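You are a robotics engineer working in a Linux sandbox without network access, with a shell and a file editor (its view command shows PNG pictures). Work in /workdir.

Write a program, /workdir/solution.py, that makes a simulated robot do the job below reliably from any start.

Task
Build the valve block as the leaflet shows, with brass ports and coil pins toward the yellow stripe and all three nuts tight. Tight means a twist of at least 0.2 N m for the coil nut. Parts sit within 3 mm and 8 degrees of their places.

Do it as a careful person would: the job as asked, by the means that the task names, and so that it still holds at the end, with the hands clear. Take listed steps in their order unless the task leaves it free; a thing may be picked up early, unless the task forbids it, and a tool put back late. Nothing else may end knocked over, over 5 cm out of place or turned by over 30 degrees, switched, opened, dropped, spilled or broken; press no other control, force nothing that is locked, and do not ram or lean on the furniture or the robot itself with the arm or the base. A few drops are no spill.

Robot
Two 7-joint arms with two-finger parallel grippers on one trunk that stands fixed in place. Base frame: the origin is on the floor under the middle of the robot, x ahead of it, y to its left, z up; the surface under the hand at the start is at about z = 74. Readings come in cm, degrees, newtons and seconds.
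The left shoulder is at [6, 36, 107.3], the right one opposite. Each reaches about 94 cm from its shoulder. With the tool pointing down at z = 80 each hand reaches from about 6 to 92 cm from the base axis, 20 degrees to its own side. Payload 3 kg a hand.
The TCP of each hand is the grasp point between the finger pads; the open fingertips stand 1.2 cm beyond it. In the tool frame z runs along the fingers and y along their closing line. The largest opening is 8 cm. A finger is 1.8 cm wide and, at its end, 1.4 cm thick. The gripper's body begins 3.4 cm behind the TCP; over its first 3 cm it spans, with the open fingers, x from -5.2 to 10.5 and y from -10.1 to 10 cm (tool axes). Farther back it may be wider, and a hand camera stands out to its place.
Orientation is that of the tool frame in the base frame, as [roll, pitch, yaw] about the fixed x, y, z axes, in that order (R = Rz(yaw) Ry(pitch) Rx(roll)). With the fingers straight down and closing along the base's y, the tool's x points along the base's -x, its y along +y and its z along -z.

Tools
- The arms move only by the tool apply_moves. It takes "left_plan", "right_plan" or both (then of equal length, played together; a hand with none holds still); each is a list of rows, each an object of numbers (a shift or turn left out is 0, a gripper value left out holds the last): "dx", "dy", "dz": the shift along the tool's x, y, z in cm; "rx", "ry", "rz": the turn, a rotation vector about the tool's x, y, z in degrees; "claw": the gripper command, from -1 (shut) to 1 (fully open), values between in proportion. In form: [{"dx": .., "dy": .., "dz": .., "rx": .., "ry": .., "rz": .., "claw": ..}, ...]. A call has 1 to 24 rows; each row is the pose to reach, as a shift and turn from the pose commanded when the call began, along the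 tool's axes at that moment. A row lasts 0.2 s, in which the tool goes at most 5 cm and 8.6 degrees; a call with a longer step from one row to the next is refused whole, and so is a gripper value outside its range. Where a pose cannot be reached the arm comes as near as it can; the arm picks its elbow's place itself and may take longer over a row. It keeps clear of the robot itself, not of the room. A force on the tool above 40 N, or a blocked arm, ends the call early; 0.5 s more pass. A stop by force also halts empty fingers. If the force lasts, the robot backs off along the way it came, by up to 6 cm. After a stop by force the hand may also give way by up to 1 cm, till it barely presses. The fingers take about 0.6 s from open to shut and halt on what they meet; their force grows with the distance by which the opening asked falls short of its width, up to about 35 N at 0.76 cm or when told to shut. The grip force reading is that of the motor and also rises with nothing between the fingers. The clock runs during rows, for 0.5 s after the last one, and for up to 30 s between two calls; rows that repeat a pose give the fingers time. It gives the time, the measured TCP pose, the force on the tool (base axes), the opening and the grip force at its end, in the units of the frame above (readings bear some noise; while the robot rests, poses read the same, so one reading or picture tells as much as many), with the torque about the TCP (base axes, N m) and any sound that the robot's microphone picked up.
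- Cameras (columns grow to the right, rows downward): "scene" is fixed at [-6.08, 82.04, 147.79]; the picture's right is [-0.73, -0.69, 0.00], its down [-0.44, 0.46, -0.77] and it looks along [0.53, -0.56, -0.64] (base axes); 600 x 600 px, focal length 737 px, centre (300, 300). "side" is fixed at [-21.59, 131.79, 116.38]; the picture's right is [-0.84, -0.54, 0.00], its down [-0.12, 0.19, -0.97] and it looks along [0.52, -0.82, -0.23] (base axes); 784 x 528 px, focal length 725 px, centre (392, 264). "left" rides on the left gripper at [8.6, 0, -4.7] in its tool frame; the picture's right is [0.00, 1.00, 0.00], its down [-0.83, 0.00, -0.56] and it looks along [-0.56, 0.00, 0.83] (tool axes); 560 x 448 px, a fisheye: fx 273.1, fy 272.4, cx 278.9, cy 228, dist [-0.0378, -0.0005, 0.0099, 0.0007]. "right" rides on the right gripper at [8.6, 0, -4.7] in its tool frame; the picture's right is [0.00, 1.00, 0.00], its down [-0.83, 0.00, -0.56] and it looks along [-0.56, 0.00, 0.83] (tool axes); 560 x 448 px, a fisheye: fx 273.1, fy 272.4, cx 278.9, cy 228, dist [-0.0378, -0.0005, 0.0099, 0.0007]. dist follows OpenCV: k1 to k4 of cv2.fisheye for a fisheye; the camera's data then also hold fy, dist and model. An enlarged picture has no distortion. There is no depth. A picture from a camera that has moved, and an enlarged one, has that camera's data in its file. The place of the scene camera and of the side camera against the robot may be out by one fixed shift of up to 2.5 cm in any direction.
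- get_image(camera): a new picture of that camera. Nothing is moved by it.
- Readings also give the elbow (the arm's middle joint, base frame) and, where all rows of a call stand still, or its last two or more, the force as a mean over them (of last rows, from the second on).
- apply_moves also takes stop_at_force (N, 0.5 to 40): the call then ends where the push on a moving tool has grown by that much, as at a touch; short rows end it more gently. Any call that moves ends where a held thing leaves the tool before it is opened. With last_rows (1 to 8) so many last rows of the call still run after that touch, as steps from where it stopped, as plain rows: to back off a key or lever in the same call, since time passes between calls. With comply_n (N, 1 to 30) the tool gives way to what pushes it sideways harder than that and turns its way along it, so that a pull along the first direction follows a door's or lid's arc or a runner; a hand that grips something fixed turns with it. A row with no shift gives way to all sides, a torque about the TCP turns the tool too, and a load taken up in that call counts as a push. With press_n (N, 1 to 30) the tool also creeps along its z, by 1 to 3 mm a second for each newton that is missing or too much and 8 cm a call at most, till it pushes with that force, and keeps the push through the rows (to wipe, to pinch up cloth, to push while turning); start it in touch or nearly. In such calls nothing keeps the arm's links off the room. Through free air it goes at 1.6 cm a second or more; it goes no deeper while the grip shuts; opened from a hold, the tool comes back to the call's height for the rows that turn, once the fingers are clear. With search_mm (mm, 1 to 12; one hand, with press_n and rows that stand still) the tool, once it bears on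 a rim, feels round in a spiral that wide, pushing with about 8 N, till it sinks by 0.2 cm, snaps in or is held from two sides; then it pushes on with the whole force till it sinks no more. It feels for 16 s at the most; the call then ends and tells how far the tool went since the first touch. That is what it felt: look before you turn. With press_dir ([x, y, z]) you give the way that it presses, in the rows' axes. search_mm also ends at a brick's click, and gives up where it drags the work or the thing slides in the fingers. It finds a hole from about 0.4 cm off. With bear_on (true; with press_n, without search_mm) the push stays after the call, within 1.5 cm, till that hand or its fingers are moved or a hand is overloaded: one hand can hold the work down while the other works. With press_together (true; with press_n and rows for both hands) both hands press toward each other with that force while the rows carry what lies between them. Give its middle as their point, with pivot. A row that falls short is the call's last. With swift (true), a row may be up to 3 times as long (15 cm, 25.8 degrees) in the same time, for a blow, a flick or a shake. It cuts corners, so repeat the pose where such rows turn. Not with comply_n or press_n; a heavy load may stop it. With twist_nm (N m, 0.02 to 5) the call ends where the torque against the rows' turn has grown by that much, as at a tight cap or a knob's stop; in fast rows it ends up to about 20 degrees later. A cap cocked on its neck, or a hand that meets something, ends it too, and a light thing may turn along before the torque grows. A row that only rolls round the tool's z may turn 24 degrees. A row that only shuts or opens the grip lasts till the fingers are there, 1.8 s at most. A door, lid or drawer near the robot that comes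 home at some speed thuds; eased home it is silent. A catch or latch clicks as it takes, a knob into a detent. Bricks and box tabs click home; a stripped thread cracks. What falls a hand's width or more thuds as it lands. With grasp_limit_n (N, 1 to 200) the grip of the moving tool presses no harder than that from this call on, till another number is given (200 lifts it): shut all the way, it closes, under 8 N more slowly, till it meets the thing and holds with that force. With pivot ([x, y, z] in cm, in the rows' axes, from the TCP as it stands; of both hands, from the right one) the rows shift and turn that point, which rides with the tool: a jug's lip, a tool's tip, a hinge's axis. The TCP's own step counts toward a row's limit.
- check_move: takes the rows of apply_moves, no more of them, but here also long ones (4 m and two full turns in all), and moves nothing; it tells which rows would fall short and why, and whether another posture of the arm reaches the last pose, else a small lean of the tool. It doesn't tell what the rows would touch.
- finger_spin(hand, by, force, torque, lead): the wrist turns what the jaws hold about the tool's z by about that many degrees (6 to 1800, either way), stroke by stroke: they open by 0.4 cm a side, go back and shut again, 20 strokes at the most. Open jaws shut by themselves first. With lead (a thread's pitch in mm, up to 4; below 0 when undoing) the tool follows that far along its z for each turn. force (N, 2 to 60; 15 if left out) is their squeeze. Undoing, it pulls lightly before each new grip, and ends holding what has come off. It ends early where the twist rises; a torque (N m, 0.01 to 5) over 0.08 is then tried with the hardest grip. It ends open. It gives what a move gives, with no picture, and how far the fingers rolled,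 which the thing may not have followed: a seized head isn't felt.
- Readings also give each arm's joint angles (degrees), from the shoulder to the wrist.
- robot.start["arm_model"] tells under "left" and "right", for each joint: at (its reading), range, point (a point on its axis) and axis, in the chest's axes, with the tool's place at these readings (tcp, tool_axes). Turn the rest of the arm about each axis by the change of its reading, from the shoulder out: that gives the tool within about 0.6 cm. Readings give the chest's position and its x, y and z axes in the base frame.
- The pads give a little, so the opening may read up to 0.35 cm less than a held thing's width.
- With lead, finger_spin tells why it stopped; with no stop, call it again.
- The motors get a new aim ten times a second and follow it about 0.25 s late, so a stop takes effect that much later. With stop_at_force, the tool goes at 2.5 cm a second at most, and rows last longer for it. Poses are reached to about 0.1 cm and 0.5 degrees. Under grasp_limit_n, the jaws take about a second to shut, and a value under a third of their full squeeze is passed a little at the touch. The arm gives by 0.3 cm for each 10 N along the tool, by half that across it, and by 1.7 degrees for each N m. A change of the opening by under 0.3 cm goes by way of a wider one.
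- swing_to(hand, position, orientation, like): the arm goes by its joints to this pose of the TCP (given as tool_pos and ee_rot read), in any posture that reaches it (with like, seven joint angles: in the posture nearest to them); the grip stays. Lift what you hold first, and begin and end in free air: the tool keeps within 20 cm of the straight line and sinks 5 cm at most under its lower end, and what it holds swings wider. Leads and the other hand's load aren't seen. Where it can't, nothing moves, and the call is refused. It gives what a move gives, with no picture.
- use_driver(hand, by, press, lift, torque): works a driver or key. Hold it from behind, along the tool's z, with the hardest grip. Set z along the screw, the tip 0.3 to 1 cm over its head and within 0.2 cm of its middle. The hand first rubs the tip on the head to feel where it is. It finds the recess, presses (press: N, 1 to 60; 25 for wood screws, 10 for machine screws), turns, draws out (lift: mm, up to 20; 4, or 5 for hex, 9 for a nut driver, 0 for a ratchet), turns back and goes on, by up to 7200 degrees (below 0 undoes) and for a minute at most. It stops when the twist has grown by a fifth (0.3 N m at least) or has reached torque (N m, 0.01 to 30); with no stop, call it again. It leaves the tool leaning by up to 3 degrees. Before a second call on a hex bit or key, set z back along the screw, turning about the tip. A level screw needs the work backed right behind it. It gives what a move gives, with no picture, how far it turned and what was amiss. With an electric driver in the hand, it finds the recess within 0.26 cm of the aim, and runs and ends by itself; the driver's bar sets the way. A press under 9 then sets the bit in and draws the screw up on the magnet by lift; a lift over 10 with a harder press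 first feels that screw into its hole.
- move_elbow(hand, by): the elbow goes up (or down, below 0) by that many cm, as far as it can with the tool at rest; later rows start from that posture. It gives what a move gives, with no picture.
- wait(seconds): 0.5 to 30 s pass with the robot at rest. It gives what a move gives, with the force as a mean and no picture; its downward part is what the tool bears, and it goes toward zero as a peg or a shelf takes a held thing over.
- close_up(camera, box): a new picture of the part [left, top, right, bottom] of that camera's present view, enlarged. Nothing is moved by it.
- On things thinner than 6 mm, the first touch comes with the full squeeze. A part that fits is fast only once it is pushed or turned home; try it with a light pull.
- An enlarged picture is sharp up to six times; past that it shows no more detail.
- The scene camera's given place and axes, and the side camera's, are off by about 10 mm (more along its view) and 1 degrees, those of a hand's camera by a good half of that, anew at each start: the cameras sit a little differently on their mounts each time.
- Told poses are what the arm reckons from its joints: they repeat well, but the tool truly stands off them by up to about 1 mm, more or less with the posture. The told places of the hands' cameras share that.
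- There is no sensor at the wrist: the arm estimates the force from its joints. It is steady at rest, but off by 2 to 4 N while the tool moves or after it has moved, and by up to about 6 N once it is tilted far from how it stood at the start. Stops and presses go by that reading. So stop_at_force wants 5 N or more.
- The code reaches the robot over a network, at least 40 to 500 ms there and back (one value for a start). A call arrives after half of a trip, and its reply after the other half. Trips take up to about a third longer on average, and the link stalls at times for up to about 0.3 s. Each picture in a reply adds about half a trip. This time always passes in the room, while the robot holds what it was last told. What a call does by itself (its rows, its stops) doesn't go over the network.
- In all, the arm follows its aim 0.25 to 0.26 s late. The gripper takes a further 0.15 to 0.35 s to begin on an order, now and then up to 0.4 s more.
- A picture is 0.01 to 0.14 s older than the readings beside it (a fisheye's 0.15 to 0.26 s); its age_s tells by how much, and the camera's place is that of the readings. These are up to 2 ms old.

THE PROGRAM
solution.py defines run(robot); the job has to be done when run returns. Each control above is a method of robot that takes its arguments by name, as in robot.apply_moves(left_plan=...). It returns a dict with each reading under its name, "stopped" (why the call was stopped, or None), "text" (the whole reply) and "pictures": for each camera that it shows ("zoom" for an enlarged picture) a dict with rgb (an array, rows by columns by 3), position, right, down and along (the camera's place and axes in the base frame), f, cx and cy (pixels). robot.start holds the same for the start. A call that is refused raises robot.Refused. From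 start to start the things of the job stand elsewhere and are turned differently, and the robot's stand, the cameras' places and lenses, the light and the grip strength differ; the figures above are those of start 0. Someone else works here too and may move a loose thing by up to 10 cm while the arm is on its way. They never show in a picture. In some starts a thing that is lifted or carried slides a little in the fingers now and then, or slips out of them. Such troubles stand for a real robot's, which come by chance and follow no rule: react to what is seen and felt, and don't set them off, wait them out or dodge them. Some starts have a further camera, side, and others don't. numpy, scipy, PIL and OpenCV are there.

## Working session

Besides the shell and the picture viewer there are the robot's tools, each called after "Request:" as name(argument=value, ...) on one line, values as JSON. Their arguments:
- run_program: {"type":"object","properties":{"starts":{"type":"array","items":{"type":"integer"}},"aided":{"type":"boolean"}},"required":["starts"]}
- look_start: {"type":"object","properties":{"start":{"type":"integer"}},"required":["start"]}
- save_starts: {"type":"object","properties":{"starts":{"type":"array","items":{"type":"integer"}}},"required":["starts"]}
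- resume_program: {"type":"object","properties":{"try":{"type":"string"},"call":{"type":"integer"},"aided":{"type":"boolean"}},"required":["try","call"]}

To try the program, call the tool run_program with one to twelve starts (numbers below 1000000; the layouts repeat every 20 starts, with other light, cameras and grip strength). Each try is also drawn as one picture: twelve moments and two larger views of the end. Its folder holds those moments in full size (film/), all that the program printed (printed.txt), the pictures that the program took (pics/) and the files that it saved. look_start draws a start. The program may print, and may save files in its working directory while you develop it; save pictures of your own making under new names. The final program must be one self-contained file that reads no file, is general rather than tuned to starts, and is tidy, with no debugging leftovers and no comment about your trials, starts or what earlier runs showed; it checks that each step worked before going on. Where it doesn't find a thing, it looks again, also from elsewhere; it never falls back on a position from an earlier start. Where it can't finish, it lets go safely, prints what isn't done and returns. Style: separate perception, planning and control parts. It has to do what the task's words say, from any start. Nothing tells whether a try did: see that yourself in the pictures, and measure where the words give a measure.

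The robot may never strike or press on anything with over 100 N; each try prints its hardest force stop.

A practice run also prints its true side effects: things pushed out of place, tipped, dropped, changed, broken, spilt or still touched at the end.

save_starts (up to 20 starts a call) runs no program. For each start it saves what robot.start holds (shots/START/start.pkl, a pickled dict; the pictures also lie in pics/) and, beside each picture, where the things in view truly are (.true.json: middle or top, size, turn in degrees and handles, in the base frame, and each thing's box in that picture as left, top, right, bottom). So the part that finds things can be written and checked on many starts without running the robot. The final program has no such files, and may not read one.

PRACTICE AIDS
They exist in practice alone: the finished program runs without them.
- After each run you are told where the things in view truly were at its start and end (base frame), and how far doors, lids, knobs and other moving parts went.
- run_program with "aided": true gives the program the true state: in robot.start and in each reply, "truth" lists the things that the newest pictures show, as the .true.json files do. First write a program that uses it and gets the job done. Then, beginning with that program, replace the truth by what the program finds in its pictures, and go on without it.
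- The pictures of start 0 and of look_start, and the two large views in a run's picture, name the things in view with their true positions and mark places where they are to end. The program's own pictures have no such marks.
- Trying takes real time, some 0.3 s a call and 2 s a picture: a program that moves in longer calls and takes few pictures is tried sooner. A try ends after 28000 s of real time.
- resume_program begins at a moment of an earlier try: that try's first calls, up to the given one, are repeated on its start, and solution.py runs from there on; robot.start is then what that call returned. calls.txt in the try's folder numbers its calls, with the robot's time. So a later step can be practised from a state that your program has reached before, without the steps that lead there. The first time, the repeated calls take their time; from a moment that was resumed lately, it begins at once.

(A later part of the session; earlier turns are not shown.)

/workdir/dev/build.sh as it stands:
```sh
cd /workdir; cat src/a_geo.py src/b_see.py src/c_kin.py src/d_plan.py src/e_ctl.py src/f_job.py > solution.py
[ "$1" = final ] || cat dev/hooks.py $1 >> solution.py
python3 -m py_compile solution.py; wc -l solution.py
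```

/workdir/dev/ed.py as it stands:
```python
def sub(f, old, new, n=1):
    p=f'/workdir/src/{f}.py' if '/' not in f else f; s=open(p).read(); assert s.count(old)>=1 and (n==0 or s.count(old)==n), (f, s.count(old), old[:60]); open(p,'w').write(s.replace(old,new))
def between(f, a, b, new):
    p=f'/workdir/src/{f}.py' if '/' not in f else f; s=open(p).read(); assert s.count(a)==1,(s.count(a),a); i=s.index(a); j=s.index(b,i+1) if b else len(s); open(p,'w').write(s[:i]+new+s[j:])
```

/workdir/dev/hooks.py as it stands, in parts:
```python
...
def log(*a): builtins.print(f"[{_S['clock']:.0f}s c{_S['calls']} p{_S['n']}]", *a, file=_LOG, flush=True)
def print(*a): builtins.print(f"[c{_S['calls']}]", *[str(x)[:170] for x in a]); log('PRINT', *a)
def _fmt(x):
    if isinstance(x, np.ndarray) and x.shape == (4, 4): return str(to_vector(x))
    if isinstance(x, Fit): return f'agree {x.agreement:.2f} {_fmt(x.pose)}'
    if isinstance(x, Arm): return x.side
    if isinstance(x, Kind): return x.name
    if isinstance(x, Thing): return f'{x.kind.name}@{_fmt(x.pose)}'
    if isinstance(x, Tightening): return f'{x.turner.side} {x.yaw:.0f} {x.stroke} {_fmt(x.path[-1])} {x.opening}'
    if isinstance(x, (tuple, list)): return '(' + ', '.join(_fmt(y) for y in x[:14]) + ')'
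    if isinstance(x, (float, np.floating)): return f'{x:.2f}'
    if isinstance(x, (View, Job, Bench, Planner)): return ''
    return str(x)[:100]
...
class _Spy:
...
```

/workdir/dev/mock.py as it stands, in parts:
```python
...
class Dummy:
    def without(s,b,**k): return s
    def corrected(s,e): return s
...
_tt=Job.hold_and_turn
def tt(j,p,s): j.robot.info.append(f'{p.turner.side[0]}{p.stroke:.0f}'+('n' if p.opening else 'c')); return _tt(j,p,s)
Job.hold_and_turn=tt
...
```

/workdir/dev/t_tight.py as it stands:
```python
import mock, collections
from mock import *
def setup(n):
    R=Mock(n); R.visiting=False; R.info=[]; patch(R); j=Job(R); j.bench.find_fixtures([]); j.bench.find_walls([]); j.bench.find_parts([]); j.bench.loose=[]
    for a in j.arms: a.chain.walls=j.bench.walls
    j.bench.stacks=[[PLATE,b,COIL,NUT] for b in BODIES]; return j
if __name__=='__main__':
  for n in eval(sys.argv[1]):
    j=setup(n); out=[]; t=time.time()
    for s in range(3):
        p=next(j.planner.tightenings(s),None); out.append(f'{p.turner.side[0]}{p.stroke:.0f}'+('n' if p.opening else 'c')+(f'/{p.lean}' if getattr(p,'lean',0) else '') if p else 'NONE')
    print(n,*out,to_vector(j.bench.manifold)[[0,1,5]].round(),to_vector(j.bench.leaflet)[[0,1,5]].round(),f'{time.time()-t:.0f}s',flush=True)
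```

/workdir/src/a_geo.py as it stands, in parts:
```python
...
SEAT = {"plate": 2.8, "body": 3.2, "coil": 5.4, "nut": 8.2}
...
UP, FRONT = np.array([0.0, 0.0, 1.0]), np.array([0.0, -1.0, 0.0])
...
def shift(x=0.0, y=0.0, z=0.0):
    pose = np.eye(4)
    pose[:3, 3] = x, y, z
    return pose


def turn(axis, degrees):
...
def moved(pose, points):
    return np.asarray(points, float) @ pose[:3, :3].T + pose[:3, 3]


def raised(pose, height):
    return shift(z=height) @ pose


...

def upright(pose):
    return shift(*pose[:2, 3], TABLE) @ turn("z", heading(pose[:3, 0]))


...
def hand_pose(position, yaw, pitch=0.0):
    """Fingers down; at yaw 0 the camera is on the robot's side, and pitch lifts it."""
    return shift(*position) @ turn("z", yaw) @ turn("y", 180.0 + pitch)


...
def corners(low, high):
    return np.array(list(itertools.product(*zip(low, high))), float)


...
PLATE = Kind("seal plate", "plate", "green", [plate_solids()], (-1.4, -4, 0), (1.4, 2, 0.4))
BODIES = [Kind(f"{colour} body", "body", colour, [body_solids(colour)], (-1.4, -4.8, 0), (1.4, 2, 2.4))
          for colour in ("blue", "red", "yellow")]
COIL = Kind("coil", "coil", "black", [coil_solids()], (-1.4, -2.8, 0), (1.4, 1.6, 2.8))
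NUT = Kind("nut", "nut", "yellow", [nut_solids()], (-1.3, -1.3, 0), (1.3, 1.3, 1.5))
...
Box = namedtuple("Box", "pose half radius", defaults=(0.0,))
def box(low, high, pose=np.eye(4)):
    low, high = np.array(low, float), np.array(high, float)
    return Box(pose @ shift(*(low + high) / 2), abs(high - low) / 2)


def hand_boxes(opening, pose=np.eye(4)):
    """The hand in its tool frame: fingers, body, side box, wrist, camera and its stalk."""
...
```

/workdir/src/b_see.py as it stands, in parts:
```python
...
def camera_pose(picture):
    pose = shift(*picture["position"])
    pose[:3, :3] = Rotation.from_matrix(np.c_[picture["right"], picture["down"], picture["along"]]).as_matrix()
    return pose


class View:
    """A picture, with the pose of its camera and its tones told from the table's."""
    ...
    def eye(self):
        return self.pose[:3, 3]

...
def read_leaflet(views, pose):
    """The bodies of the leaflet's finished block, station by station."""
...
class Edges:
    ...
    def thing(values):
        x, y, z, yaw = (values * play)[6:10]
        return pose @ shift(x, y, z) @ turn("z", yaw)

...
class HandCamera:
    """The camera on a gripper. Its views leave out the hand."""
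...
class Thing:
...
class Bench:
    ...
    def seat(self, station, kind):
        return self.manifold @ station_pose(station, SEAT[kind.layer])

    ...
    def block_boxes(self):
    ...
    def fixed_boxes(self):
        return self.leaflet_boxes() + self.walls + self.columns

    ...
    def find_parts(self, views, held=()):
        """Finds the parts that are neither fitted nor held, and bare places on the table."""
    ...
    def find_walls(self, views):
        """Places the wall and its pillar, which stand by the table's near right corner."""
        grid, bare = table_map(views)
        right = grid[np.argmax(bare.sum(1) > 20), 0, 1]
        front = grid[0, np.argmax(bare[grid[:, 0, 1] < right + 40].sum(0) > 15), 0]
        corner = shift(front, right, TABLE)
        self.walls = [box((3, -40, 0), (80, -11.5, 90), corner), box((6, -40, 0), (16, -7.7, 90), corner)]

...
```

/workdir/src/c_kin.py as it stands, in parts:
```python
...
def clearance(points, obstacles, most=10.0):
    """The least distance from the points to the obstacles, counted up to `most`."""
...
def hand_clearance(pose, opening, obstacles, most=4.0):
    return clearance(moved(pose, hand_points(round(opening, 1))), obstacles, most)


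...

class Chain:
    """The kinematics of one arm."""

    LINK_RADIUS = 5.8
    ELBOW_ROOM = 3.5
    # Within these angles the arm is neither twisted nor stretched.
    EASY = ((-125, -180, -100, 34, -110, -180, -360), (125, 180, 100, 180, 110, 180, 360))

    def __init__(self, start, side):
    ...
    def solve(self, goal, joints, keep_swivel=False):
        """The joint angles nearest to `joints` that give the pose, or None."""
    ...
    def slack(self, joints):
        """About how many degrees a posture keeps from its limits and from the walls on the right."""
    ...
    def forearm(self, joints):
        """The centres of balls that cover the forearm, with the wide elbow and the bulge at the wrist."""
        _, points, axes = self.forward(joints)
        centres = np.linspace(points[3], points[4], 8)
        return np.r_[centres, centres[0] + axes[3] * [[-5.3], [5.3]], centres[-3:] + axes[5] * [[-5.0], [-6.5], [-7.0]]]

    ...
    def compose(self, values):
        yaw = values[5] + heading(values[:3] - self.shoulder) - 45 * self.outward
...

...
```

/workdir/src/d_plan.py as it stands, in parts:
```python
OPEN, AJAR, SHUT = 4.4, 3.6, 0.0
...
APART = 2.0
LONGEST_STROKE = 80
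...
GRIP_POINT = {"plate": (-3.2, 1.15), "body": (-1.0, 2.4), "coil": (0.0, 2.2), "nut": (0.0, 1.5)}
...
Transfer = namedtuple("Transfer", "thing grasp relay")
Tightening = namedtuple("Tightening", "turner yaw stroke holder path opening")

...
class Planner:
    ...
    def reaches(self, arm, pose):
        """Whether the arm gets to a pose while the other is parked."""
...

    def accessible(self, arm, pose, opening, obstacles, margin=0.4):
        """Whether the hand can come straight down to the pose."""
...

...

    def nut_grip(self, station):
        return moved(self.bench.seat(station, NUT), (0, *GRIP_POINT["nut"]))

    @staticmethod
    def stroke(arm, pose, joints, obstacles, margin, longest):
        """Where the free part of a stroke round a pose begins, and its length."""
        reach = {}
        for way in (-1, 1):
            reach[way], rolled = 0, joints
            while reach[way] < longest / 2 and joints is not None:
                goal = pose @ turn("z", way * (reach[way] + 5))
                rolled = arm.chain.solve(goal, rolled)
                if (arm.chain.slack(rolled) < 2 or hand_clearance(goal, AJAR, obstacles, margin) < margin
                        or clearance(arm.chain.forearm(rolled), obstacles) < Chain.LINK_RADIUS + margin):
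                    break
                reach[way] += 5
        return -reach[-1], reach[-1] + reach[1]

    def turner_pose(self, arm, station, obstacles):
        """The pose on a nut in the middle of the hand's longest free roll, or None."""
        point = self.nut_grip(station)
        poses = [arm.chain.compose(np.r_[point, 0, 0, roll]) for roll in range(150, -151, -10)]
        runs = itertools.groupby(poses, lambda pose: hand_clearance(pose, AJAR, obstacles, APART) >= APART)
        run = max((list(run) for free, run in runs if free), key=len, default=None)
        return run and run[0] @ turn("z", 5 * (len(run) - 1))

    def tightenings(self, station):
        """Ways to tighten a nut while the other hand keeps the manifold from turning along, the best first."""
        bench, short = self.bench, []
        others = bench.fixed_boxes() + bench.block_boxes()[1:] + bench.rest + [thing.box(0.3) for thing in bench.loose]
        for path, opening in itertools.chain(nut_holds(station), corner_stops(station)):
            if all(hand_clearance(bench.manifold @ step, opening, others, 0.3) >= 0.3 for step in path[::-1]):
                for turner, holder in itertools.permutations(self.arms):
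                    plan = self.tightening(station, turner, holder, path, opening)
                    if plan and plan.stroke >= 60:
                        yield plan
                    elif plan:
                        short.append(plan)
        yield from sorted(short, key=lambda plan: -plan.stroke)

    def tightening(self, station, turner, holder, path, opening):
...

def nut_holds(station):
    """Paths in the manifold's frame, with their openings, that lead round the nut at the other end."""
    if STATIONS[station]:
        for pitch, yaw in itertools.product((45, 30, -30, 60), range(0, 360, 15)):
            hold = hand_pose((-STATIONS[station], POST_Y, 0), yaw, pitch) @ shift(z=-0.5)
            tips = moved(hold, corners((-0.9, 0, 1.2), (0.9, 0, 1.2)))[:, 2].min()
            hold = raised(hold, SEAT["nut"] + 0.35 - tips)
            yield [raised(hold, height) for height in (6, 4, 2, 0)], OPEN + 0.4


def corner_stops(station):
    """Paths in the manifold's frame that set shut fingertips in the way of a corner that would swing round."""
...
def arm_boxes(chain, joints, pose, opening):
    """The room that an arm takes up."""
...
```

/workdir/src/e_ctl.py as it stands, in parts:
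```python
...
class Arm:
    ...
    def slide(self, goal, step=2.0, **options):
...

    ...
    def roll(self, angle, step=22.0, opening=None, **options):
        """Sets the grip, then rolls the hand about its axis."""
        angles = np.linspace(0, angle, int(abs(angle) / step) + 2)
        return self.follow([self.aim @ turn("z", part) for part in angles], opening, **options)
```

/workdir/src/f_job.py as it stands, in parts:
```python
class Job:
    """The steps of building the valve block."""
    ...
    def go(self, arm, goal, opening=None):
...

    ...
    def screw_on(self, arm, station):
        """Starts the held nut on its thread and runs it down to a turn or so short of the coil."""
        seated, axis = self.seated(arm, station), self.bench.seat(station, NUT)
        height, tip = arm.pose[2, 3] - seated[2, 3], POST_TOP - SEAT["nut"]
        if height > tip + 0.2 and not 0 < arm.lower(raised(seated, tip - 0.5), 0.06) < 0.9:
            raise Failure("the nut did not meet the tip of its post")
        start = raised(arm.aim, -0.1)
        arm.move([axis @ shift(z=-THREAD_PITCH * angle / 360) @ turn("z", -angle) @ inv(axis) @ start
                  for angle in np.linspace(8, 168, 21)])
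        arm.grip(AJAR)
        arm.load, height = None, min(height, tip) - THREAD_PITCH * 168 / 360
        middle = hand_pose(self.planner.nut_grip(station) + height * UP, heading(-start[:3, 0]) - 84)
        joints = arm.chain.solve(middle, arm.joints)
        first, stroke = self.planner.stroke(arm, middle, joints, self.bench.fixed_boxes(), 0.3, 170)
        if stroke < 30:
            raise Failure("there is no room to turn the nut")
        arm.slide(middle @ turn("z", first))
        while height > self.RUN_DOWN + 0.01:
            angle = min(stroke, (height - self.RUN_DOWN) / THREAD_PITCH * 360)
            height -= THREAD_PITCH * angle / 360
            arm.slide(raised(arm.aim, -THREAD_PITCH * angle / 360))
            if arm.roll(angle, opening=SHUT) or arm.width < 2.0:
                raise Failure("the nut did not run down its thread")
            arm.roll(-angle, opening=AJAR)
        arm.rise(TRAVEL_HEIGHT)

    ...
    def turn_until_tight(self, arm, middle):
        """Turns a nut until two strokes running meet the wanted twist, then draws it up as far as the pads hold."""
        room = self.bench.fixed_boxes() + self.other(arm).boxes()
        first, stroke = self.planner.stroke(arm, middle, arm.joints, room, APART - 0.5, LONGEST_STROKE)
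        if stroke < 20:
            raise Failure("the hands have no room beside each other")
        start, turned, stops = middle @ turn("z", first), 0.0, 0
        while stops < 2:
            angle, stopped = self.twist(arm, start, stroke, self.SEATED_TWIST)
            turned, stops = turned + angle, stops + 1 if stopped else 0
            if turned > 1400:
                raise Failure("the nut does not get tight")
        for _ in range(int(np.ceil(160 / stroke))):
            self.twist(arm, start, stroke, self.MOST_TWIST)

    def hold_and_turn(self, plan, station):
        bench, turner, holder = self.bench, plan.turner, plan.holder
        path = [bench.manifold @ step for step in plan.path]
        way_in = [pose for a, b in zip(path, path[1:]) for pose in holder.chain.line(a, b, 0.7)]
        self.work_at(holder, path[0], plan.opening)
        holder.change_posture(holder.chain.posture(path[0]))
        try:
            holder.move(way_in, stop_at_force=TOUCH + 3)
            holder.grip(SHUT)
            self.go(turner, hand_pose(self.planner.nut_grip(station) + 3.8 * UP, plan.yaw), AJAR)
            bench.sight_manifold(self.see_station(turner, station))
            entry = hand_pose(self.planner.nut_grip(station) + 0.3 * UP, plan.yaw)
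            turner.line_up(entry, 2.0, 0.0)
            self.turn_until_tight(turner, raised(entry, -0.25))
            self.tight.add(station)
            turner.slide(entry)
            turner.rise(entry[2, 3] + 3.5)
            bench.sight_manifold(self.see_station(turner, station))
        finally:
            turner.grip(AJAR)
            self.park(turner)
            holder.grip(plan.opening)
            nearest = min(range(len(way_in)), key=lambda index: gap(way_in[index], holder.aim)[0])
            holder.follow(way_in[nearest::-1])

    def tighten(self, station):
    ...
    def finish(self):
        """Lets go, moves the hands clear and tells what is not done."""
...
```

```bash
cd /workdir/dev; python3 - <<'E'
from ed import *
sub('a_geo','''def upright(pose):''','''def rolled(pose, degrees):
    """The pose turned clockwise, as seen from above, about the upright through it."""
    return shift(*pose[:3, 3]) @ turn("z", -degrees) @ shift(*-pose[:3, 3]) @ pose


def upright(pose):''')
sub('d_plan','"turner yaw stroke holder path opening"','"turner grip stroke holder path opening"')
between('d_plan','    def nut_grip','def nut_holds','''    def nut_grip(self, station):
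        return moved(self.bench.seat(station, NUT), (0, *GRIP_POINT["nut"]))

    @staticmethod
    def stroke(arm, pose, joints, obstacles, margin, longest):
        """Where the free part of a stroke round a pose begins, and its length."""
        reach = {}
        for way in (-1, 1):
            reach[way], posture = 0, joints
            while reach[way] < longest / 2 and joints is not None:
                goal = rolled(pose, way * (reach[way] + 5))
                posture = arm.chain.solve(goal, posture)
                if (arm.chain.slack(posture) < 2 or hand_clearance(goal, AJAR, obstacles, margin) < margin
                        or clearance(arm.chain.forearm(posture), obstacles) < Chain.LINK_RADIUS + margin):
                    break
                reach[way] += 5
        return -reach[-1], reach[-1] + reach[1]

    def turning_poses(self, arm, station, lean):
        """Poses of that lean all round a nut, with None for those that the arm does not get to."""
        point = self.nut_grip(station)
        point[2] += lowest_tip(hand_pose(point, 0)) - lowest_tip(hand_pose(point, 0, lean))
        poses = [arm.chain.compose(np.r_[point, 0, 0, roll]) @ turn("y", lean) for roll in range(150, -151, -10)]
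        return [pose if self.accessible(arm, pose, AJAR, self.bench.fixed_boxes(), APART) else None for pose in poses]

    def tightenings(self, station):
        """Ways to tighten a nut while the other hand keeps the manifold from turning along, the best first."""
        bench, short = self.bench, []
        others = bench.fixed_boxes() + bench.block_boxes()[1:] + bench.rest + [thing.box(0.3) for thing in bench.loose]
        holds = [(path, opening) for path, opening in (*nut_holds(station), *corner_stops(station))
                 if all(hand_clearance(bench.manifold @ step, opening, others, 0.3) >= 0.3 for step in path[::-1])]
        for lean in (0, -15, 25):
            poses = {arm: self.turning_poses(arm, station, lean) for arm in self.arms}
            for (path, opening), (turner, holder) in itertools.product(holds, itertools.permutations(self.arms)):
                plan = self.tightening(turner, poses[turner], holder, path, opening)
                if plan and plan.stroke >= 55:
                    yield plan
                elif plan:
                    short.append(plan)
        yield from sorted(short, key=lambda plan: -plan.stroke)

    def tightening(self, turner, poses, holder, path, opening):
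        """The plan for these roles and this path of the holding hand, or None where the arms have no room for it."""
        manifold, fixed = self.bench.manifold, self.bench.fixed_boxes()
        above, hold = manifold @ path[0], manifold @ path[-1]
        joints = holder.chain.solve(hold, holder.chain.posture(above)) if self.reaches(holder, above) else None
        if holder.chain.slack(joints) < 3 or clearance(holder.chain.forearm(joints), fixed) < Chain.LINK_RADIUS + 1:
            return None
        room = arm_boxes(holder.chain, joints, hold, opening) + fixed
        runs = itertools.groupby(poses, lambda pose: pose is not None and hand_clearance(pose, AJAR, room, APART) >= APART)
        run = max((list(run) for free, run in runs if free), key=len, default=None)
        pose = run and rolled(run[0], 5 * (len(run) - 1))
        if not run or not self.accessible(turner, pose, AJAR, room, APART - 0.5):
            return None
        first, stroke = self.stroke(turner, pose, turner.chain.posture(pose), room, APART, LONGEST_STROKE)
        grip = inv(manifold) @ rolled(pose, first + stroke / 2)
        return Tightening(turner, grip, stroke, holder, path, opening) if stroke >= 20 else None


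''')
sub('d_plan','''            tips = moved(hold, corners((-0.9, 0, 1.2), (0.9, 0, 1.2)))[:, 2].min()
            hold = raised(hold, SEAT["nut"] + 0.35 - tips)
''','''            hold = raised(hold, SEAT["nut"] + 0.35 - lowest_tip(hold))
''')
sub('c_kin','''class Chain:''','''def lowest_tip(pose):
    return moved(pose, corners((-0.9, 0, 1.2), (0.9, 0, 1.2)))[:, 2].min()


class Chain:''')
sub('e_ctl','''        """Sets the grip, then rolls the hand about its axis."""''','''        """Sets the grip, then turns the hand clockwise about the upright through its fingers."""''')
sub('e_ctl','[self.aim @ turn("z", part) for part in angles]','[rolled(self.aim, part) for part in angles]')
sub('f_job','start, turned, stops = middle @ turn("z", first), 0.0, 0','start, turned, stops = rolled(middle, first), 0.0, 0')
sub('f_job','arm.slide(middle @ turn("z", first))','arm.slide(rolled(middle, first))')
sub('f_job','self.go(turner, hand_pose(self.planner.nut_grip(station) + 3.8 * UP, plan.yaw), AJAR)','self.go(turner, raised(bench.manifold @ plan.grip, 3.8), AJAR)')
sub('f_job','entry = hand_pose(self.planner.nut_grip(station) + 0.3 * UP, plan.yaw)','entry = raised(bench.manifold @ plan.grip, 0.3)')
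sub('/workdir/dev/t_tight.py',"(f'/{p.lean}' if getattr(p,'lean',0) else '')","(f'/{np.degrees(np.arcsin(p.grip[2,0])):.0f}' if abs(p.grip[2,0])>.01 else '')")
sub('/workdir/dev/hooks.py',"{x.yaw:.0f} {x.stroke}","{_fmt(x.grip)} {x.stroke}")
sub('/workdir/dev/mock.py',"('n' if p.opening else 'c'))","('n' if p.opening else 'c')+'/'*int(abs(p.grip[2,0])>.01))")
E
(python3 t_tight.py 'range(0,60,2)' >/tmp/a.txt 2>&1 & python3 t_tight.py 'range(1,60,2)' > /tmp/b.txt 2>&1; wait); sort -n /tmp/a.txt /tmp/b.txt | grep -v '^[0-9]* [lr][678][05]. [lr][678][05]. [lr][678][05]. '
```

```text
0 r80n r60c l55n [  47.    8. -176.] [ 66.  18. -86.] 9s
1 l70n l60c r55n [ 42.  19. -39.] [ 69.  22. -90.] 7s
2 l65c l60c/-15 l80c [60. 24. 12.] [ 77.  27. -91.] 8s
3 l80c r60c/-15 r60n/-15 [  59.   22. -171.] [ 74.  23. -91.] 17s
6 l70n l60c r55n [ 53.  10. -90.] [ 72.  10. -81.] 5s
7 l70n l55c r55n [ 41.  10. -16.] [ 75.  20. -84.] 5s
10 l55n r55c r55n [  40.   -4. -134.] [ 68.  12. -83.] 7s
11 l55n l80c r55n [ 48.   2. -96.] [ 69.  21. -80.] 6s
12 r80n r55c/-15 r80c [53.  0. 26.] [ 73.   4. -81.] 10s
14 r70n r75c l55n [ 56.  20. 166.] [ 79.   5. -90.] 5s
17 l70n l65c r55n [ 59.  17. -91.] [ 80.  15. -84.] 6s
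18 r55n r55c/-15 r80n [51.  4. 16.] [ 66.  16. -95.] 7s
19 r80n l60c/-15 l80c [49. 20. 31.] [ 74.  20. -91.] 14s
20 r80n r60c/-15 r80c [47.  7. 30.] [ 65.  18. -90.] 11s
21 r55n r80c l55c/-15 [ 38.  20. 134.] [ 71.  23. -88.] 15s
22 l75c l60c r55n/-15 [  61.   23. -172.] [ 76.  25. -95.] 9s
26 l70n l55c r55n [ 55.  13. -73.] [ 72.   8. -85.] 7s
28 r80n l55c l80n [ 56.   5. 100.] [ 83.  20. -94.] 8s
31 r55n l55c l80n [48.  3. 98.] [ 71.  19. -78.] 11s
32 r75n r65c r55n [  52.    2. -164.] [ 71.   5. -82.] 8s
33 r80n r70c/-15 l80n [60.  9. 42.] [ 89.  13. -77.] 16s
34 l70n l65c r55n [ 57.  20. -90.] [ 76.   7. -93.] 8s
35 r80n r55c l55n [ 47.   9. 176.] [ 70.  12. -90.] 10s
36 l65n l60c r55n [ 42.   9. -90.] [ 81.  21. -96.] 8s
38 r80c r60c r55n [  52.    8. -150.] [ 66.  14. -93.] 12s
39 r60n l55c l80n [ 48.  21. 136.] [ 74.  20. -95.] 6s
40 l70n l60c r55n [ 44.   9. -24.] [ 67.  19. -82.] 8s
44 r80c r65c r55n [  51.    5. -161.] [ 68.  11. -99.] 7s
45 r80n r55c/-15 l55n [57.  9. 55.] [ 79.  17. -83.] 10s
46 r55n l55c l80n [ 54.  13. 121.] [ 75.   8. -83.] 6s
49 r80n r60c/-15 l80n [50. -5. 86.] [ 68.  -8. -85.] 10s
50 l70n l55c r55n [ 44.  -6. -81.] [ 70.  14. -83.] 6s
51 r70n r55c l80n [ 46.   4. 162.] [ 71.  20. -82.] 6s
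56 r80c r55c/-15 r80n [  47.   10. -152.] [ 82.  16. -88.] 15s
57 r80n l55c l80n [ 58.  16. 145.] [ 81.  15. -81.] 5s
59 l70n l80c r55n [ 49.  18. -91.] [ 74.  22. -95.] 5s
```

```bash
cd /workdir; cat > dev/resume.py <<'E'

# ---- resume harness: rebuilds the job's knowledge from an earlier try's pictures
def restored(robot, run_name, pic):
    import glob
    K = {k.name: k for k in (PLATE, *BODIES, COIL, NUT)}
    def load(n):
        f = f'/workdir/runs/{run_name}/v{n}.pkl'; d = pickle.load(open(f, 'rb')); d['pic'] = dict(d['pic'], rgb=cv2.imread(f[:-3] + 'jpg')[..., ::-1]); return d
    D = [load(n) for n in range(1, pic + 1)]
    def init(self, robot, arm):
        mine = [d for d in D if d['side'] == arm.side]; self.robot, self.arm = robot, arm
        allv = [pickle.load(open(f, 'rb')) for f in glob.glob(f'/workdir/runs/{run_name}/v*.pkl')]
        self.error = max((d['error'] for d in allv if d['side'] == arm.side), key=lambda e: norm(e - np.eye(4)))
        self.told_mount, self.table_hue = mine[-1]['told'], mine[-1]['hue']
        self.lens = View(mine[0]['pic'], camera_pose(mine[0]['pic']), self.table_hue)
    HandCamera.__init__ = init
    job = Job(_Spy(robot)); b = job.bench; d = D[-1]; cams = {a.side: a.camera for a in job.arms}
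    views = [View(x['pic'], x['tool'] @ x['told'], x['hue']).corrected(cams[x['side']].error).without(hand_boxes(x['width'] + .35, x['tool'])[:7] + [Box(*o) for o in x['other']]) for x in D[:6]]
    b.leaflet, b.manifold = d['leaflet'], d['manifold']; b.find_walls(views); b.find_parts(views)
    for a in job.arms: a.chain.walls = b.walls
    b.stacks = [[K[n] for n in s] for s in d['stacks']]; b.loose = [Thing(K[n], p) for n, p in d['loose']]
    job.bodies = read_leaflet(views, b.leaflet); job.surveys = 1
    return job
def run(robot):
    t = time.time()
    try: go_on(robot)
    except Exception: builtins.print(traceback.format_exc()[-1200:]); log(traceback.format_exc())
    j = _S['job']; builtins.print('END', [len(s) for s in j.bench.stacks], j.tight, f"{time.time() - t:.0f}s real")
E
sed -i 's|cat dev/hooks.py $1 >>|cat dev/hooks.py $@ >>|' dev/build.sh; grep -n " fit \|hold_and_turn" runs/020_start42/log.txt | cut -c1-140 | tail -6; grep -n " fit \|hold_and_turn\|PRINT" runs/020_start43/log.txt | cut -c1-140 | head
```

```text
285:[900s c444 p104] fit  nut 0 -> None 
319:[1003s c495 p109] fit  nut 1 -> None 
351:[1094s c538 p114] fit  nut 2 -> None 
376:[1264s c617 p116] hold_and_turn  right 41 40 [   5.72    1.37    9.93   61.82 -107.07   35.69] 4.800000000000001 0 -> None 
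393:[1419s c678 p118] hold_and_turn  left 173 20 [ -8.77   5.1    2.73 152.5  -20.08  79.38] 0.0 1 -> None 
410:[1543s c731 p120] hold_and_turn  left -178 75 [ -5.88   1.22   9.93 139.3  -37.33  80.43] 4.800000000000001 2 -> None 
39:[180s c71 p21] fit  seal plate 0 -> None 
57:[233s c93 p26] fit  seal plate 1 -> None 
67:[258s c102 p28] PRINT Station 3: the left arm stopped: stopped in row 9 (left hand): the held thing left the tool; the commanded pose is 
80:[324s c125 p36] PRINT Station 3: the fingers met something beside the seal plate.
94:[391s c152 p44] PRINT Station 3: the fingers met something beside the seal plate.
109:[468s c183 p52] PRINT Station 3: the fingers met something beside the seal plate.
124:[538s c212 p60] PRINT Station 3: the fingers met something beside the seal plate.
139:[611s c242 p68] PRINT Station 3: the fingers met something beside the seal plate.
154:[680s c271 p76] PRINT Station 3: the fingers met something beside the seal plate.
155:[680s c271 p76] fit RAISED Failure('the seal plate could not be fitted on station 3')
```

```bash
cd /workdir; cat > dev/x5.py <<'E'

def go_on(robot):
    job = restored(robot, '020_start42', 114); job.bench.stacks[2].append(NUT)
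    for station in (1, 0, 2): job.tighten(station)
    job.finish()
E
sh dev/build.sh dev/resume.py dev/x5.py
```

```text
1935 solution.py
```

Request:
resume_program(try="020_start42", call=538, aided=true)

```text
start 42: the program ran to its end; ended at 1191 s after 55 calls; force stops 0; side effects: none; picture: runs/023_start42/film.png
truly, at the start (base frame, cm): valve manifold middle [60.4, 23.8, 78.5], turned 12.0 degrees; seal plate middle [51.0, 47.7, 75.6], turned -112.0 degrees; valve body middle [47.6, 58.4, 75.2], turned 103.0 degrees; solenoid coil middle [83.4, -1.6, 75.4], turned 177.0 degrees; seal plate middle [48.7, 41.9, 75.6], turned -112.0 degrees; valve body middle [39.2, 39.6, 75.2], turned 174.0 degrees; solenoid coil middle [74.3, -1.5, 75.4], turned 82.0 degrees; seal plate middle [46.3, 36.2, 75.6], turned -112.0 degrees; valve body middle [62.8, 36.4, 75.2], turned 106.0 degrees; solenoid coil middle [47.1, -25.0, 75.4], turned -43.0 degrees; coil nut middle [51.6, 1.9, 74.7], turned 68.0 degrees; coil nut middle [39.7, -5.3, 74.7], turned -178.0 degrees; coil nut middle [43.7, 0.1, 74.7], turned 137.0 degrees; seal rest middle [48.7, 41.9, 74.7], turned -112.0 degrees
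truly, at the end (base frame, cm): valve manifold middle [60.2, 23.9, 78.5], turned 11.0 degrees; seal plate middle [65.0, 24.8, 77.0], turned 12.0 degrees; valve body middle [54.3, 22.3, 78.4], turned 12.0 degrees; solenoid coil middle [64.9, 25.2, 80.8], turned 11.0 degrees; seal plate middle [59.7, 23.8, 77.0], turned 12.0 degrees; valve body middle [59.7, 23.4, 78.4], turned 12.0 degrees; solenoid coil middle [59.5, 24.2, 80.8], turned 12.0 degrees; seal plate middle [54.2, 22.7, 77.0], turned 12.0 degrees; valve body middle [65.0, 24.5, 78.4], turned 11.0 degrees; solenoid coil middle [54.2, 23.1, 80.8], turned 12.0 degrees; coil nut middle [59.4, 24.7, 83.1], turned 108.0 degrees; coil nut middle [54.0, 23.6, 83.1], turned -150.0 degrees; coil nut middle [64.8, 25.8, 83.1], turned 171.0 degrees; leaflet middle [86.7, 26.9, 87.3], turned -91.0 degrees; seal rest middle [48.7, 41.9, 74.7], turned -112.0 degrees
[c15] Tightening nut 2: the left arm stopped: it fell short.
[c17] Tightening nut 2: the left arm stopped: it fell short.
[c19] Tightening nut 2: the left arm stopped: it fell short.
[c21] Tightening nut 2: the left arm stopped: it fell short.
[c23] Tightening nut 2: the left arm stopped: it fell short.
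[c25] Tightening nut 2: the left arm stopped: it fell short.
[c27] Tightening nut 2: the left arm stopped: it fell short.
[c28] Tightening nut 1: the left arm stopped: it fell short.
[c30] Tightening nut 1: the left arm stopped: it fell short.
[c32] Tightening nut 1: the left arm stopped: it fell short.
[c34] Tightening nut 1: the left arm stopped: it fell short.
[c36] Tightening nut 1: the left arm stopped: it fell short.
[c38] Tightening nut 1: the left arm stopped: it fell short.
[c40] Tightening nut 1: the left arm stopped: it fell short.
[c41] Tightening nut 3: the left arm stopped: it fell short.
[c43] Tightening nut 3: the left arm stopped: it fell short.
[c45] Tightening nut 3: the left arm stopped: it fell short.
[c47] Tightening nut 3: the left arm stopped: it fell short.
[c49] Tightening nut 3: the left arm stopped: it fell short.
[c51] Tightening nut 3: the left arm stopped: it fell short.
[c53] Tightening nut 3: the left arm stopped: it fell short.
[c55] The hands are not parked: the left arm stopped: it fell short.
[c55] Not done: the nut of station 1 is not known to be tight.
[c55] Not done: the nut of station 2 is not known to be tight.
[c55] Not done: the nut of station 3 is not known to be tight.
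END [4, 4, 4] set() 86s real
```

```bash
cd /workdir; head -30 runs/023_start42/log.txt | cut -c1-220; sed -n '6,17p' runs/023_start42/full.txt | cut -c1-1300
```

```text
[0s c0 p0] find_parts -> None (seal plate@[  49.37   41.52   75.4    -0.     -0.   -111.6 ], seal plate@[  47.03   35.8    75.4    -0.     -0.   -111.6 ], seal plate@[  51.72   47.17   75.4    -0.     -0.   -111.6 ], blu
[0s c0 p0] read_leaflet -> (blue body, red body, yellow body) 
[1123s c2 p0] change_posture left [-35.97 -18.13  -0.05 135.25  -7.37  72.77 -33.21] -> None [-35.6 -17.8  -0.4 135.1  -7.4  73.  -33.2]
[1130s c5 p0] change_posture right [ 37.56  63.83   0.31  48.66  26.02  58.69 -90.78] -> None [ 36.4  64.2   2.5  48.3  23.9  58.6 -89.8]
[1141s c10 p1] fit_edges -> agree 0.61 [59.58 23.75 74.01  0.    0.   11.43] 
[1145s c12 p1] lower left [ 59.38  24.73  84.2   79.47 146.31 -10.46] -> 0.00 at [59.43 24.77 84.26] 123.3 F [ 1.3 -1.6  1.3] T 0.03 w 3.63 g 0.0
[1148s c15 p1] hold_and_turn RAISED Failure('the left arm stopped: it fell short')
[1148s c15 p1] PRINT Tightening nut 2: the left arm stopped: it fell short.
[1150s c17 p1] recover RAISED Failure('the left arm stopped: it fell short')
[1150s c17 p1] PRINT Tightening nut 2: the left arm stopped: it fell short.
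[1152s c19 p1] recover RAISED Failure('the left arm stopped: it fell short')
[1152s c19 p1] PRINT Tightening nut 2: the left arm stopped: it fell short.
[1154s c21 p1] recover RAISED Failure('the left arm stopped: it fell short')
[1154s c21 p1] PRINT Tightening nut 2: the left arm stopped: it fell short.
[1155s c23 p1] recover RAISED Failure('the left arm stopped: it fell short')
[1155s c23 p1] PRINT Tightening nut 2: the left arm stopped: it fell short.
[1157s c25 p1] recover RAISED Failure('the left arm stopped: it fell short')
[1157s c25 p1] PRINT Tightening nut 2: the left arm stopped: it fell short.
[1159s c27 p1] recover RAISED Failure('the left arm stopped: it fell short')
[1159s c27 p1] PRINT Tightening nut 2: the left arm stopped: it fell short.
[1162s c28 p1] hold_and_turn RAISED Failure('the left arm stopped: it fell short')
[1162s c28 p1] PRINT Tightening nut 1: the left arm stopped: it fell short.
[1164s c30 p1] recover RAISED Failure('the left arm stopped: it fell short')
[1164s c30 p1] PRINT Tightening nut 1: the left arm stopped: it fell short.
[1166s c32 p1] recover RAISED Failure('the left arm stopped: it fell short')
[1166s c32 p1] PRINT Tightening nut 1: the left arm stopped: it fell short.
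[1168s c34 p1] recover RAISED Failure('the left arm stopped: it fell short')
[1168s c34 p1] PRINT Tightening nut 1: the left arm stopped: it fell short.
[1170s c36 p1] recover RAISED Failure('the left arm stopped: it fell short')
[1170s c36 p1] PRINT Tightening nut 1: the left arm stopped: it fell short.
6 apply_moves {'right_plan': (21, {'dx': 4.0582, 'dy': 1.7523, 'dz': 11.1321, 'rx': 0.1814, 'ry': -0.0193, 'rz': -0.2227}), 'stop_at_force': 10.0} clock: 1136.0 | left_tool_pos: [37.92, 61.96, 107.83] | left_ee_rot: [-179.7, -12.3, -180.0] | left_ft_force: [0.3, 0.2, -0.3] | left_wrist_torque: [0.11, 0.13, 0.12] | left_width: 3.63 | left_finger_force: 0.1 | left_joint angles: [-35.5, -17.9, -0.5, 135.1, -7.4, 73.0, -33.1] | left_elbow: [4.52, 35.02, 139.9] | right_tool_pos: [67.4, 19.9, 76.92] | right_ee_rot: [-173.3, 24.1, -62.4] | right_ft_force: [-1.5, -0.9, -0.3] | right_wrist_torque: [0.03, -0.24, -0.05] | right_width: 0.0 | right_finger_force: 23.2 | right_joint angles: [36.8, 78.6, 4.4, 39.3, 22.8, 53.2, -91.3] | right_elbow: [31.69, -15.89, 105.49] | right joints allow a turn about the tool's z of: [210.0, -120.0]
7 apply_moves {'right_plan': (1, {'dx': -0.3781, 'dy': 0.2438, 'dz': 0.1409, 'rx': 0.0, 'ry': -0.0, 'rz': -0.0009}), 'stop_at_force': 10.0} clock: 1136.9 | left_tool_pos: [37.92, 61.95, 107.84] | left_ee_rot: [-179.7, -12.3, -180.0] | left_ft_force: [1.0, 0.5, -0.6] | left_wrist_torque: [0.1, 0.14, 0.15] | left_width: 3.63 | left_finger_force: 0.0 | left_joint angles: [-35.5, -17.9, -0.5, 135.1, -7.4, 73.0, -33.1] | left_elbow: [4.52, 35.02, 139.9] | right_tool_pos: [66.92, 20.18, 76.85] | right_ee_rot: [-173.4, 24.1, -62.4] | right_ft_force: [0.9, -0.9, -1.0] | right_wrist_torque: [0.02, -0.07, 0.16] | right_width: 0.0 | right_finger_force: 22.5 | right_joint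 angles: [37.2, 77.5, 4.5, 41.5, 23.0, 52.0, -91.3] | right_elbow: [31.62, -15.79, 106.1] | right joints allow a turn about the tool's z of: [210.0, -120.0]
8 apply_moves {'right_plan': (1, {'dx': 0.0, 'dy': 0.0, 'dz': 0.0, 'rx': -0.0, 'ry': 0.0, 'rz': 0.0, 'claw': -1.0})} clock: 1137.8 | left_tool_pos: [37.92, 61.96, 107.83] | left_ee_rot: [-179.7, -12.3, -180.0] | left_ft_force: [0.8, 1.0, -0.7] | left_mean force: [0.88, 0.95, -0.54] | left_wrist_torque: [0.12, 0.08, 0.11] | left_width: 3.63 | left_finger_force: 0.0 | left_joint angles: [-35.5, -17.9, -0.5, 135.1, -7.4, 73.0, -33.1] | left_elbow: [4.52, 35.02, 139.9] | right_tool_pos: [66.93, 20.18, 76.92] | right_ee_rot: [-173.3, 24.1, -62.4] | right_ft_force: [0.2, -0.1, -0.3] | right_mean force: [0.13, -0.06, -0.44] | right_wrist_torque: [-0.12, -0.09, 0.1] | right_width: 0.0 | right_finger_force: 22.4 | right_joint angles: [37.1, 77.4, 4.5, 41.5, 23.0, 52.0, -91.3] | right_elbow: [31.62, -15.79, 106.1] | right joints allow a turn about the tool's z of: [210.0, -120.0]
9 apply_moves {'left_plan': (13, {'dx': -25.2415, 'dy': -37.1118, 'dz': 15.4528, 'rx': 1.0921, 'ry': -24.6211, 'rz': 57.4352})} clock: 1141.1 | left_tool_pos: [59.35, 24.66, 87.71] | left_ee_rot: [179.9, 15.0, 122.8] | left_ft_force: [1.0, 0.6, 1.0] | left_wrist_torque: [0.04, 0.0, 0.04] | left_width: 3.63 | left_finger_force: 0.0 | left_joint angles: [-5.2, 15.5, 16.5, 135.0, 18.6, 20.8, -63.7] | left_elbow: [22.2, 35.1, 135.6] | right_tool_pos: [66.97, 20.17, 76.89] | right_ee_rot: [-173.3, 24.1, -62.4] | right_ft_force: [-1.6, -0.2, 0.4] | right_wrist_torque: [-0.18, 0.0, 0.01] | right_width: 0.0 | right_finger_force: 22.8 | right_joint angles: [37.1, 77.6, 4.5, 41.2, 22.9, 52.1, -91.3] | right_elbow: [31.61, -15.79, 105.99] | left joints allow a turn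 about the tool's z of: [80.0, -10.0]
10 close_up {'camera': 'left', 'box': [149, 58, 401, 311]} 1.70 times; it has an f, cx and cy of its own
11 apply_moves {'left_plan': (2, {'dx': 0.4196, 'dy': 0.008, 'dz': 1.4503, 'rx': 0.0128, 'ry': -0.0, 'rz': 0.0477})} clock: 1143.3 | left_tool_pos: [59.34, 24.7, 86.15] | left_ee_rot: [179.9, 15.0, 122.8] | left_ft_force: [1.2, 0.7, 1.8] | left_wrist_torque: [0.02, 0.07, 0.05] | left_width: 3.63 | left_finger_force: 0.2 | left_joint angles: [-5.2, 17.7, 16.5, 134.8, 18.6, 18.7, -64.2] | left_elbow: [23.29, 35.18, 135.0] | right_tool_pos: [66.96, 20.2, 76.89] | right_ee_rot: [-173.3, 24.1, -62.4] | right_ft_force: [-1.5, -0.3, 0.9] | right_wrist_torque: [-0.17, 0.02, 0.05] | right_width: 0.0 | right_finger_force: 22.9 | right_joint angles: [37.1, 77.7, 4.5, 41.1, 22.9, 52.2, -91.3] | right_elbow: [31.61, -15.79, 105.99] | left joints allow a turn about the tool's z of: [80.0, -10.0]
12 apply_moves {'left_plan': (4, {'dx': 0.5091, 'dy': 0.0527, 'dz': 1.8786, 'rx': 0.0535, 'ry': 0.0002, 'rz': -0.1734}), 'stop_at_force': 7.0} clock: 1144.8 | left_tool_pos: [59.43, 24.77, 84.26] | left_ee_rot: [179.9, 15.0, 123.3] | left_ft_force: [1.3, -1.6, 1.3] | left_wrist_torque: [0.09, 0.02, 0.03] | left_width: 3.63 | left_finger_force: 0.0 | left_joint angles: [-5.1, 20.5, 16.4, 134.5, 18.7, 16.2, -64.4] | left_elbow: [24.61, 35.31, 134.08] | right_tool_pos: [66.97, 20.19, 76.9] | right_ee_rot: [-173.3, 24.1, -62.4] | right_ft_force: [-0.8, -0.7, 1.1] | right_wrist_torque: [-0.18, 0.02, 0.04] | right_width: 0.0 | right_finger_force: 22.5 | right_joint angles: [37.1, 77.7, 4.5, 41.1, 22.9, 52.2, -91.3] | right_elbow: [31.61, -15.79, 105.99] | left joints allow a turn about the tool's z of: [80.0, -20.0]
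13 apply_moves {'left_plan': (4, {'dx': 0.0734, 'dy': -0.0522, 'dz': 0.2947, 'rx': -7.8159, 'ry': -0.0254, 'rz': -28.8049})} clock: 1146.3 | left_tool_pos: [59.38, 24.72, 83.97] | left_ee_rot: [179.9, 15.0, 150.4] | left_ft_force: [2.2, 0.4, 0.4] | left_wrist_torque: [-0.14, 0.11, -0.03] | left_width: 3.63 | left_finger_force: 0.0 | left_joint angles: [9.3, 20.1, 4.1, 136.9, 17.7, 9.0, -33.7] | left_elbow: [24.2, 32.41, 134.1] | right_tool_pos: [66.97, 20.19, 76.88] | right_ee_rot: [-173.4, 24.1, -62.4] | right_ft_force: [-0.6, -0.1, 0.9] | right_wrist_torque: [-0.19, 0.05, 0.09] | right_width: 0.0 | right_finger_force: 23.0 | right_joint angles: [37.1, 77.6, 4.5, 41.2, 22.9, 52.2, -91.3] | right_elbow: [31.61, -15.79, 105.99] | left joints allow a turn about the tool's z of: [90.0, 0.0]
14 apply_moves {'left_plan': (1, {'dx': 0.0, 'dy': 0.0, 'dz': 0.0, 'rx': -0.0, 'ry': -0.0, 'rz': 0.0, 'claw': -0.09999999999999998})} clock: 1147.2 | left_tool_pos: [59.37, 24.72, 83.97] | left_ee_rot: [179.8, 15.0, 150.2] | left_ft_force: [1.7, -0.1, 0.1] | left_mean force: [1.57, -0.11, 0.27] | left_wrist_torque: [-0.19, 0.02, 0.02] | left_width: 3.63 | left_finger_force: 0.0 | left_joint angles: [9.2, 20.1, 4.1, 136.9, 17.6, 9.1, -33.9] | left_elbow: [24.29, 32.39, 134.11] | right_tool_pos: [66.97, 20.19, 76.9] | right_ee_rot: [-173.3, 24.1, -62.4] | right_ft_force: [-0.6, -0.3, 0.6] | right_mean force: [-0.5, -0.07, 0.42] | right_wrist_torque: [-0.13, 0.05, 0.06] | right_width: 0.0 | right_finger_force: 22.9 | right_joint angles: [37.1, 77.6, 4.5, 41.2, 22.9, 52.1, -91.3] | right_elbow: [31.61, -15.79, 105.99] | left joints allow a turn about the tool's z of: [90.0, 0.0]
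15 apply_moves {'left_plan': (13, {'dx': 29.5237, 'dy': 21.9115, 'dz': -32.7503, 'rx': -0.686, 'ry': 26.4184, 'rz': -29.8373})} clock: 1148.2 | left_tool_pos: [59.37, 24.72, 83.97] | left_ee_rot: [179.8, 15.0, 150.2] | left_ft_force: [1.4, -0.3, 0.2] | left_wrist_torque: [-0.1, 0.04, 0.0] | left_width: 3.63 | left_finger_force: 0.0 | left_joint angles: [9.2, 20.1, 4.1, 136.9, 17.6, 9.1, -33.9] | left_elbow: [24.29, 32.39, 134.11] | left hand out of reach, approached as far as the arm can: row 1 (row 1: the arm would meet the other arm; short by 4.0 cm and 0.0 degrees) | right_tool_pos: [66.96, 20.19, 76.9] | right_ee_rot: [-173.3, 24.1, -62.4] | right_ft_force: [-0.6, -0.3, 0.7] | right_wrist_torque: [-0.15, 0.05, 0.1] | right_width: 0.0 | right_finger_force: 22.4 | right_joint angles: [37.1, 77.6, 4.5, 41.2, 22.9, 52.1, -91.3] | right_elbow: [31.61, -15.79, 105.99] | left joints allow a turn about the tool's z of: [90.0, 0.0]
16 apply_moves {'left_plan': (1, {'dx': 0.0, 'dy': 0.0, 'dz': 0.0, 'rx': 0.0, 'ry': 0.0, 'rz': -0.0, 'claw': -0.09250000000000003})} clock: 1149.1 | left_tool_pos: [59.37, 24.72, 83.97] | left_ee_rot: [179.8, 15.0, 150.2] | left_ft_force: [1.5, -0.1, 0.3] | left_mean force: [1.46, -0.15, 0.33] | left_wrist_torque: [-0.06, 0.02, 0.02] | left_width: 3.63 | left_finger_force: 0.1 | left_joint angles: [9.2, 20.1, 4.1, 136.9, 17.6, 9.1, -33.9] | left_elbow: [24.29, 32.39, 134.11] | right_tool_pos: [66.96, 20.19, 76.9] | right_ee_rot: [-173.3, 24.1, -62.4] | right_ft_force: [-0.6, -0.2, 0.9] | right_mean force: [-0.74, -0.1, 0.87] | right_wrist_torque: [-0.16, 0.03, 0.11] | right_width: 0.0 | right_finger_force: 22.4 | right_joint angles: [37.1, 77.6, 4.5, 41.2, 22.9, 52.1, -91.3] | right_elbow: [31.61, -15.79, 105.99] | left joints allow a turn about the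 tool's z of: [90.0, 0.0]
17 apply_moves {'left_plan': (5, {'dx': -1.043, 'dy': 0.0136, 'dz': -3.8927, 'rx': 0.0, 'ry': 0.0, 'rz': -0.0})} clock: 1150.0 | left_tool_pos: [59.37, 24.72, 83.97] | left_ee_rot: [179.8, 15.0, 150.2] | left_ft_force: [1.3, 0.4, 0.3] | left_wrist_torque: [-0.12, -0.02, 0.01] | left_width: 3.63 | left_finger_force: 0.0 | left_joint angles: [9.2, 20.1, 4.1, 136.9, 17.6, 9.1, -33.9] | left_elbow: [24.29, 32.39, 134.11] | left hand out of reach, approached as far as the arm can: row 1 (row 1: the arm would meet the other arm; short by 1.0 cm and 0.0 degrees) | right_tool_pos: [66.96, 20.19, 76.9] | right_ee_rot: [-173.3, 24.1, -62.4] | right_ft_force: [-0.4, -0.2, 0.5] | right_wrist_torque: [-0.14, 0.07, 0.1] | right_width: 0.0 | right_finger_force: 23.1 | right_joint angles: [37.1, 77.6, 4.5, 41.2, 22.9, 52.1, -91.3] | right_elbow: [31.61, -15.79, 105.99] | left joints allow a turn about the tool's z of: [90.0, 0.0]
```

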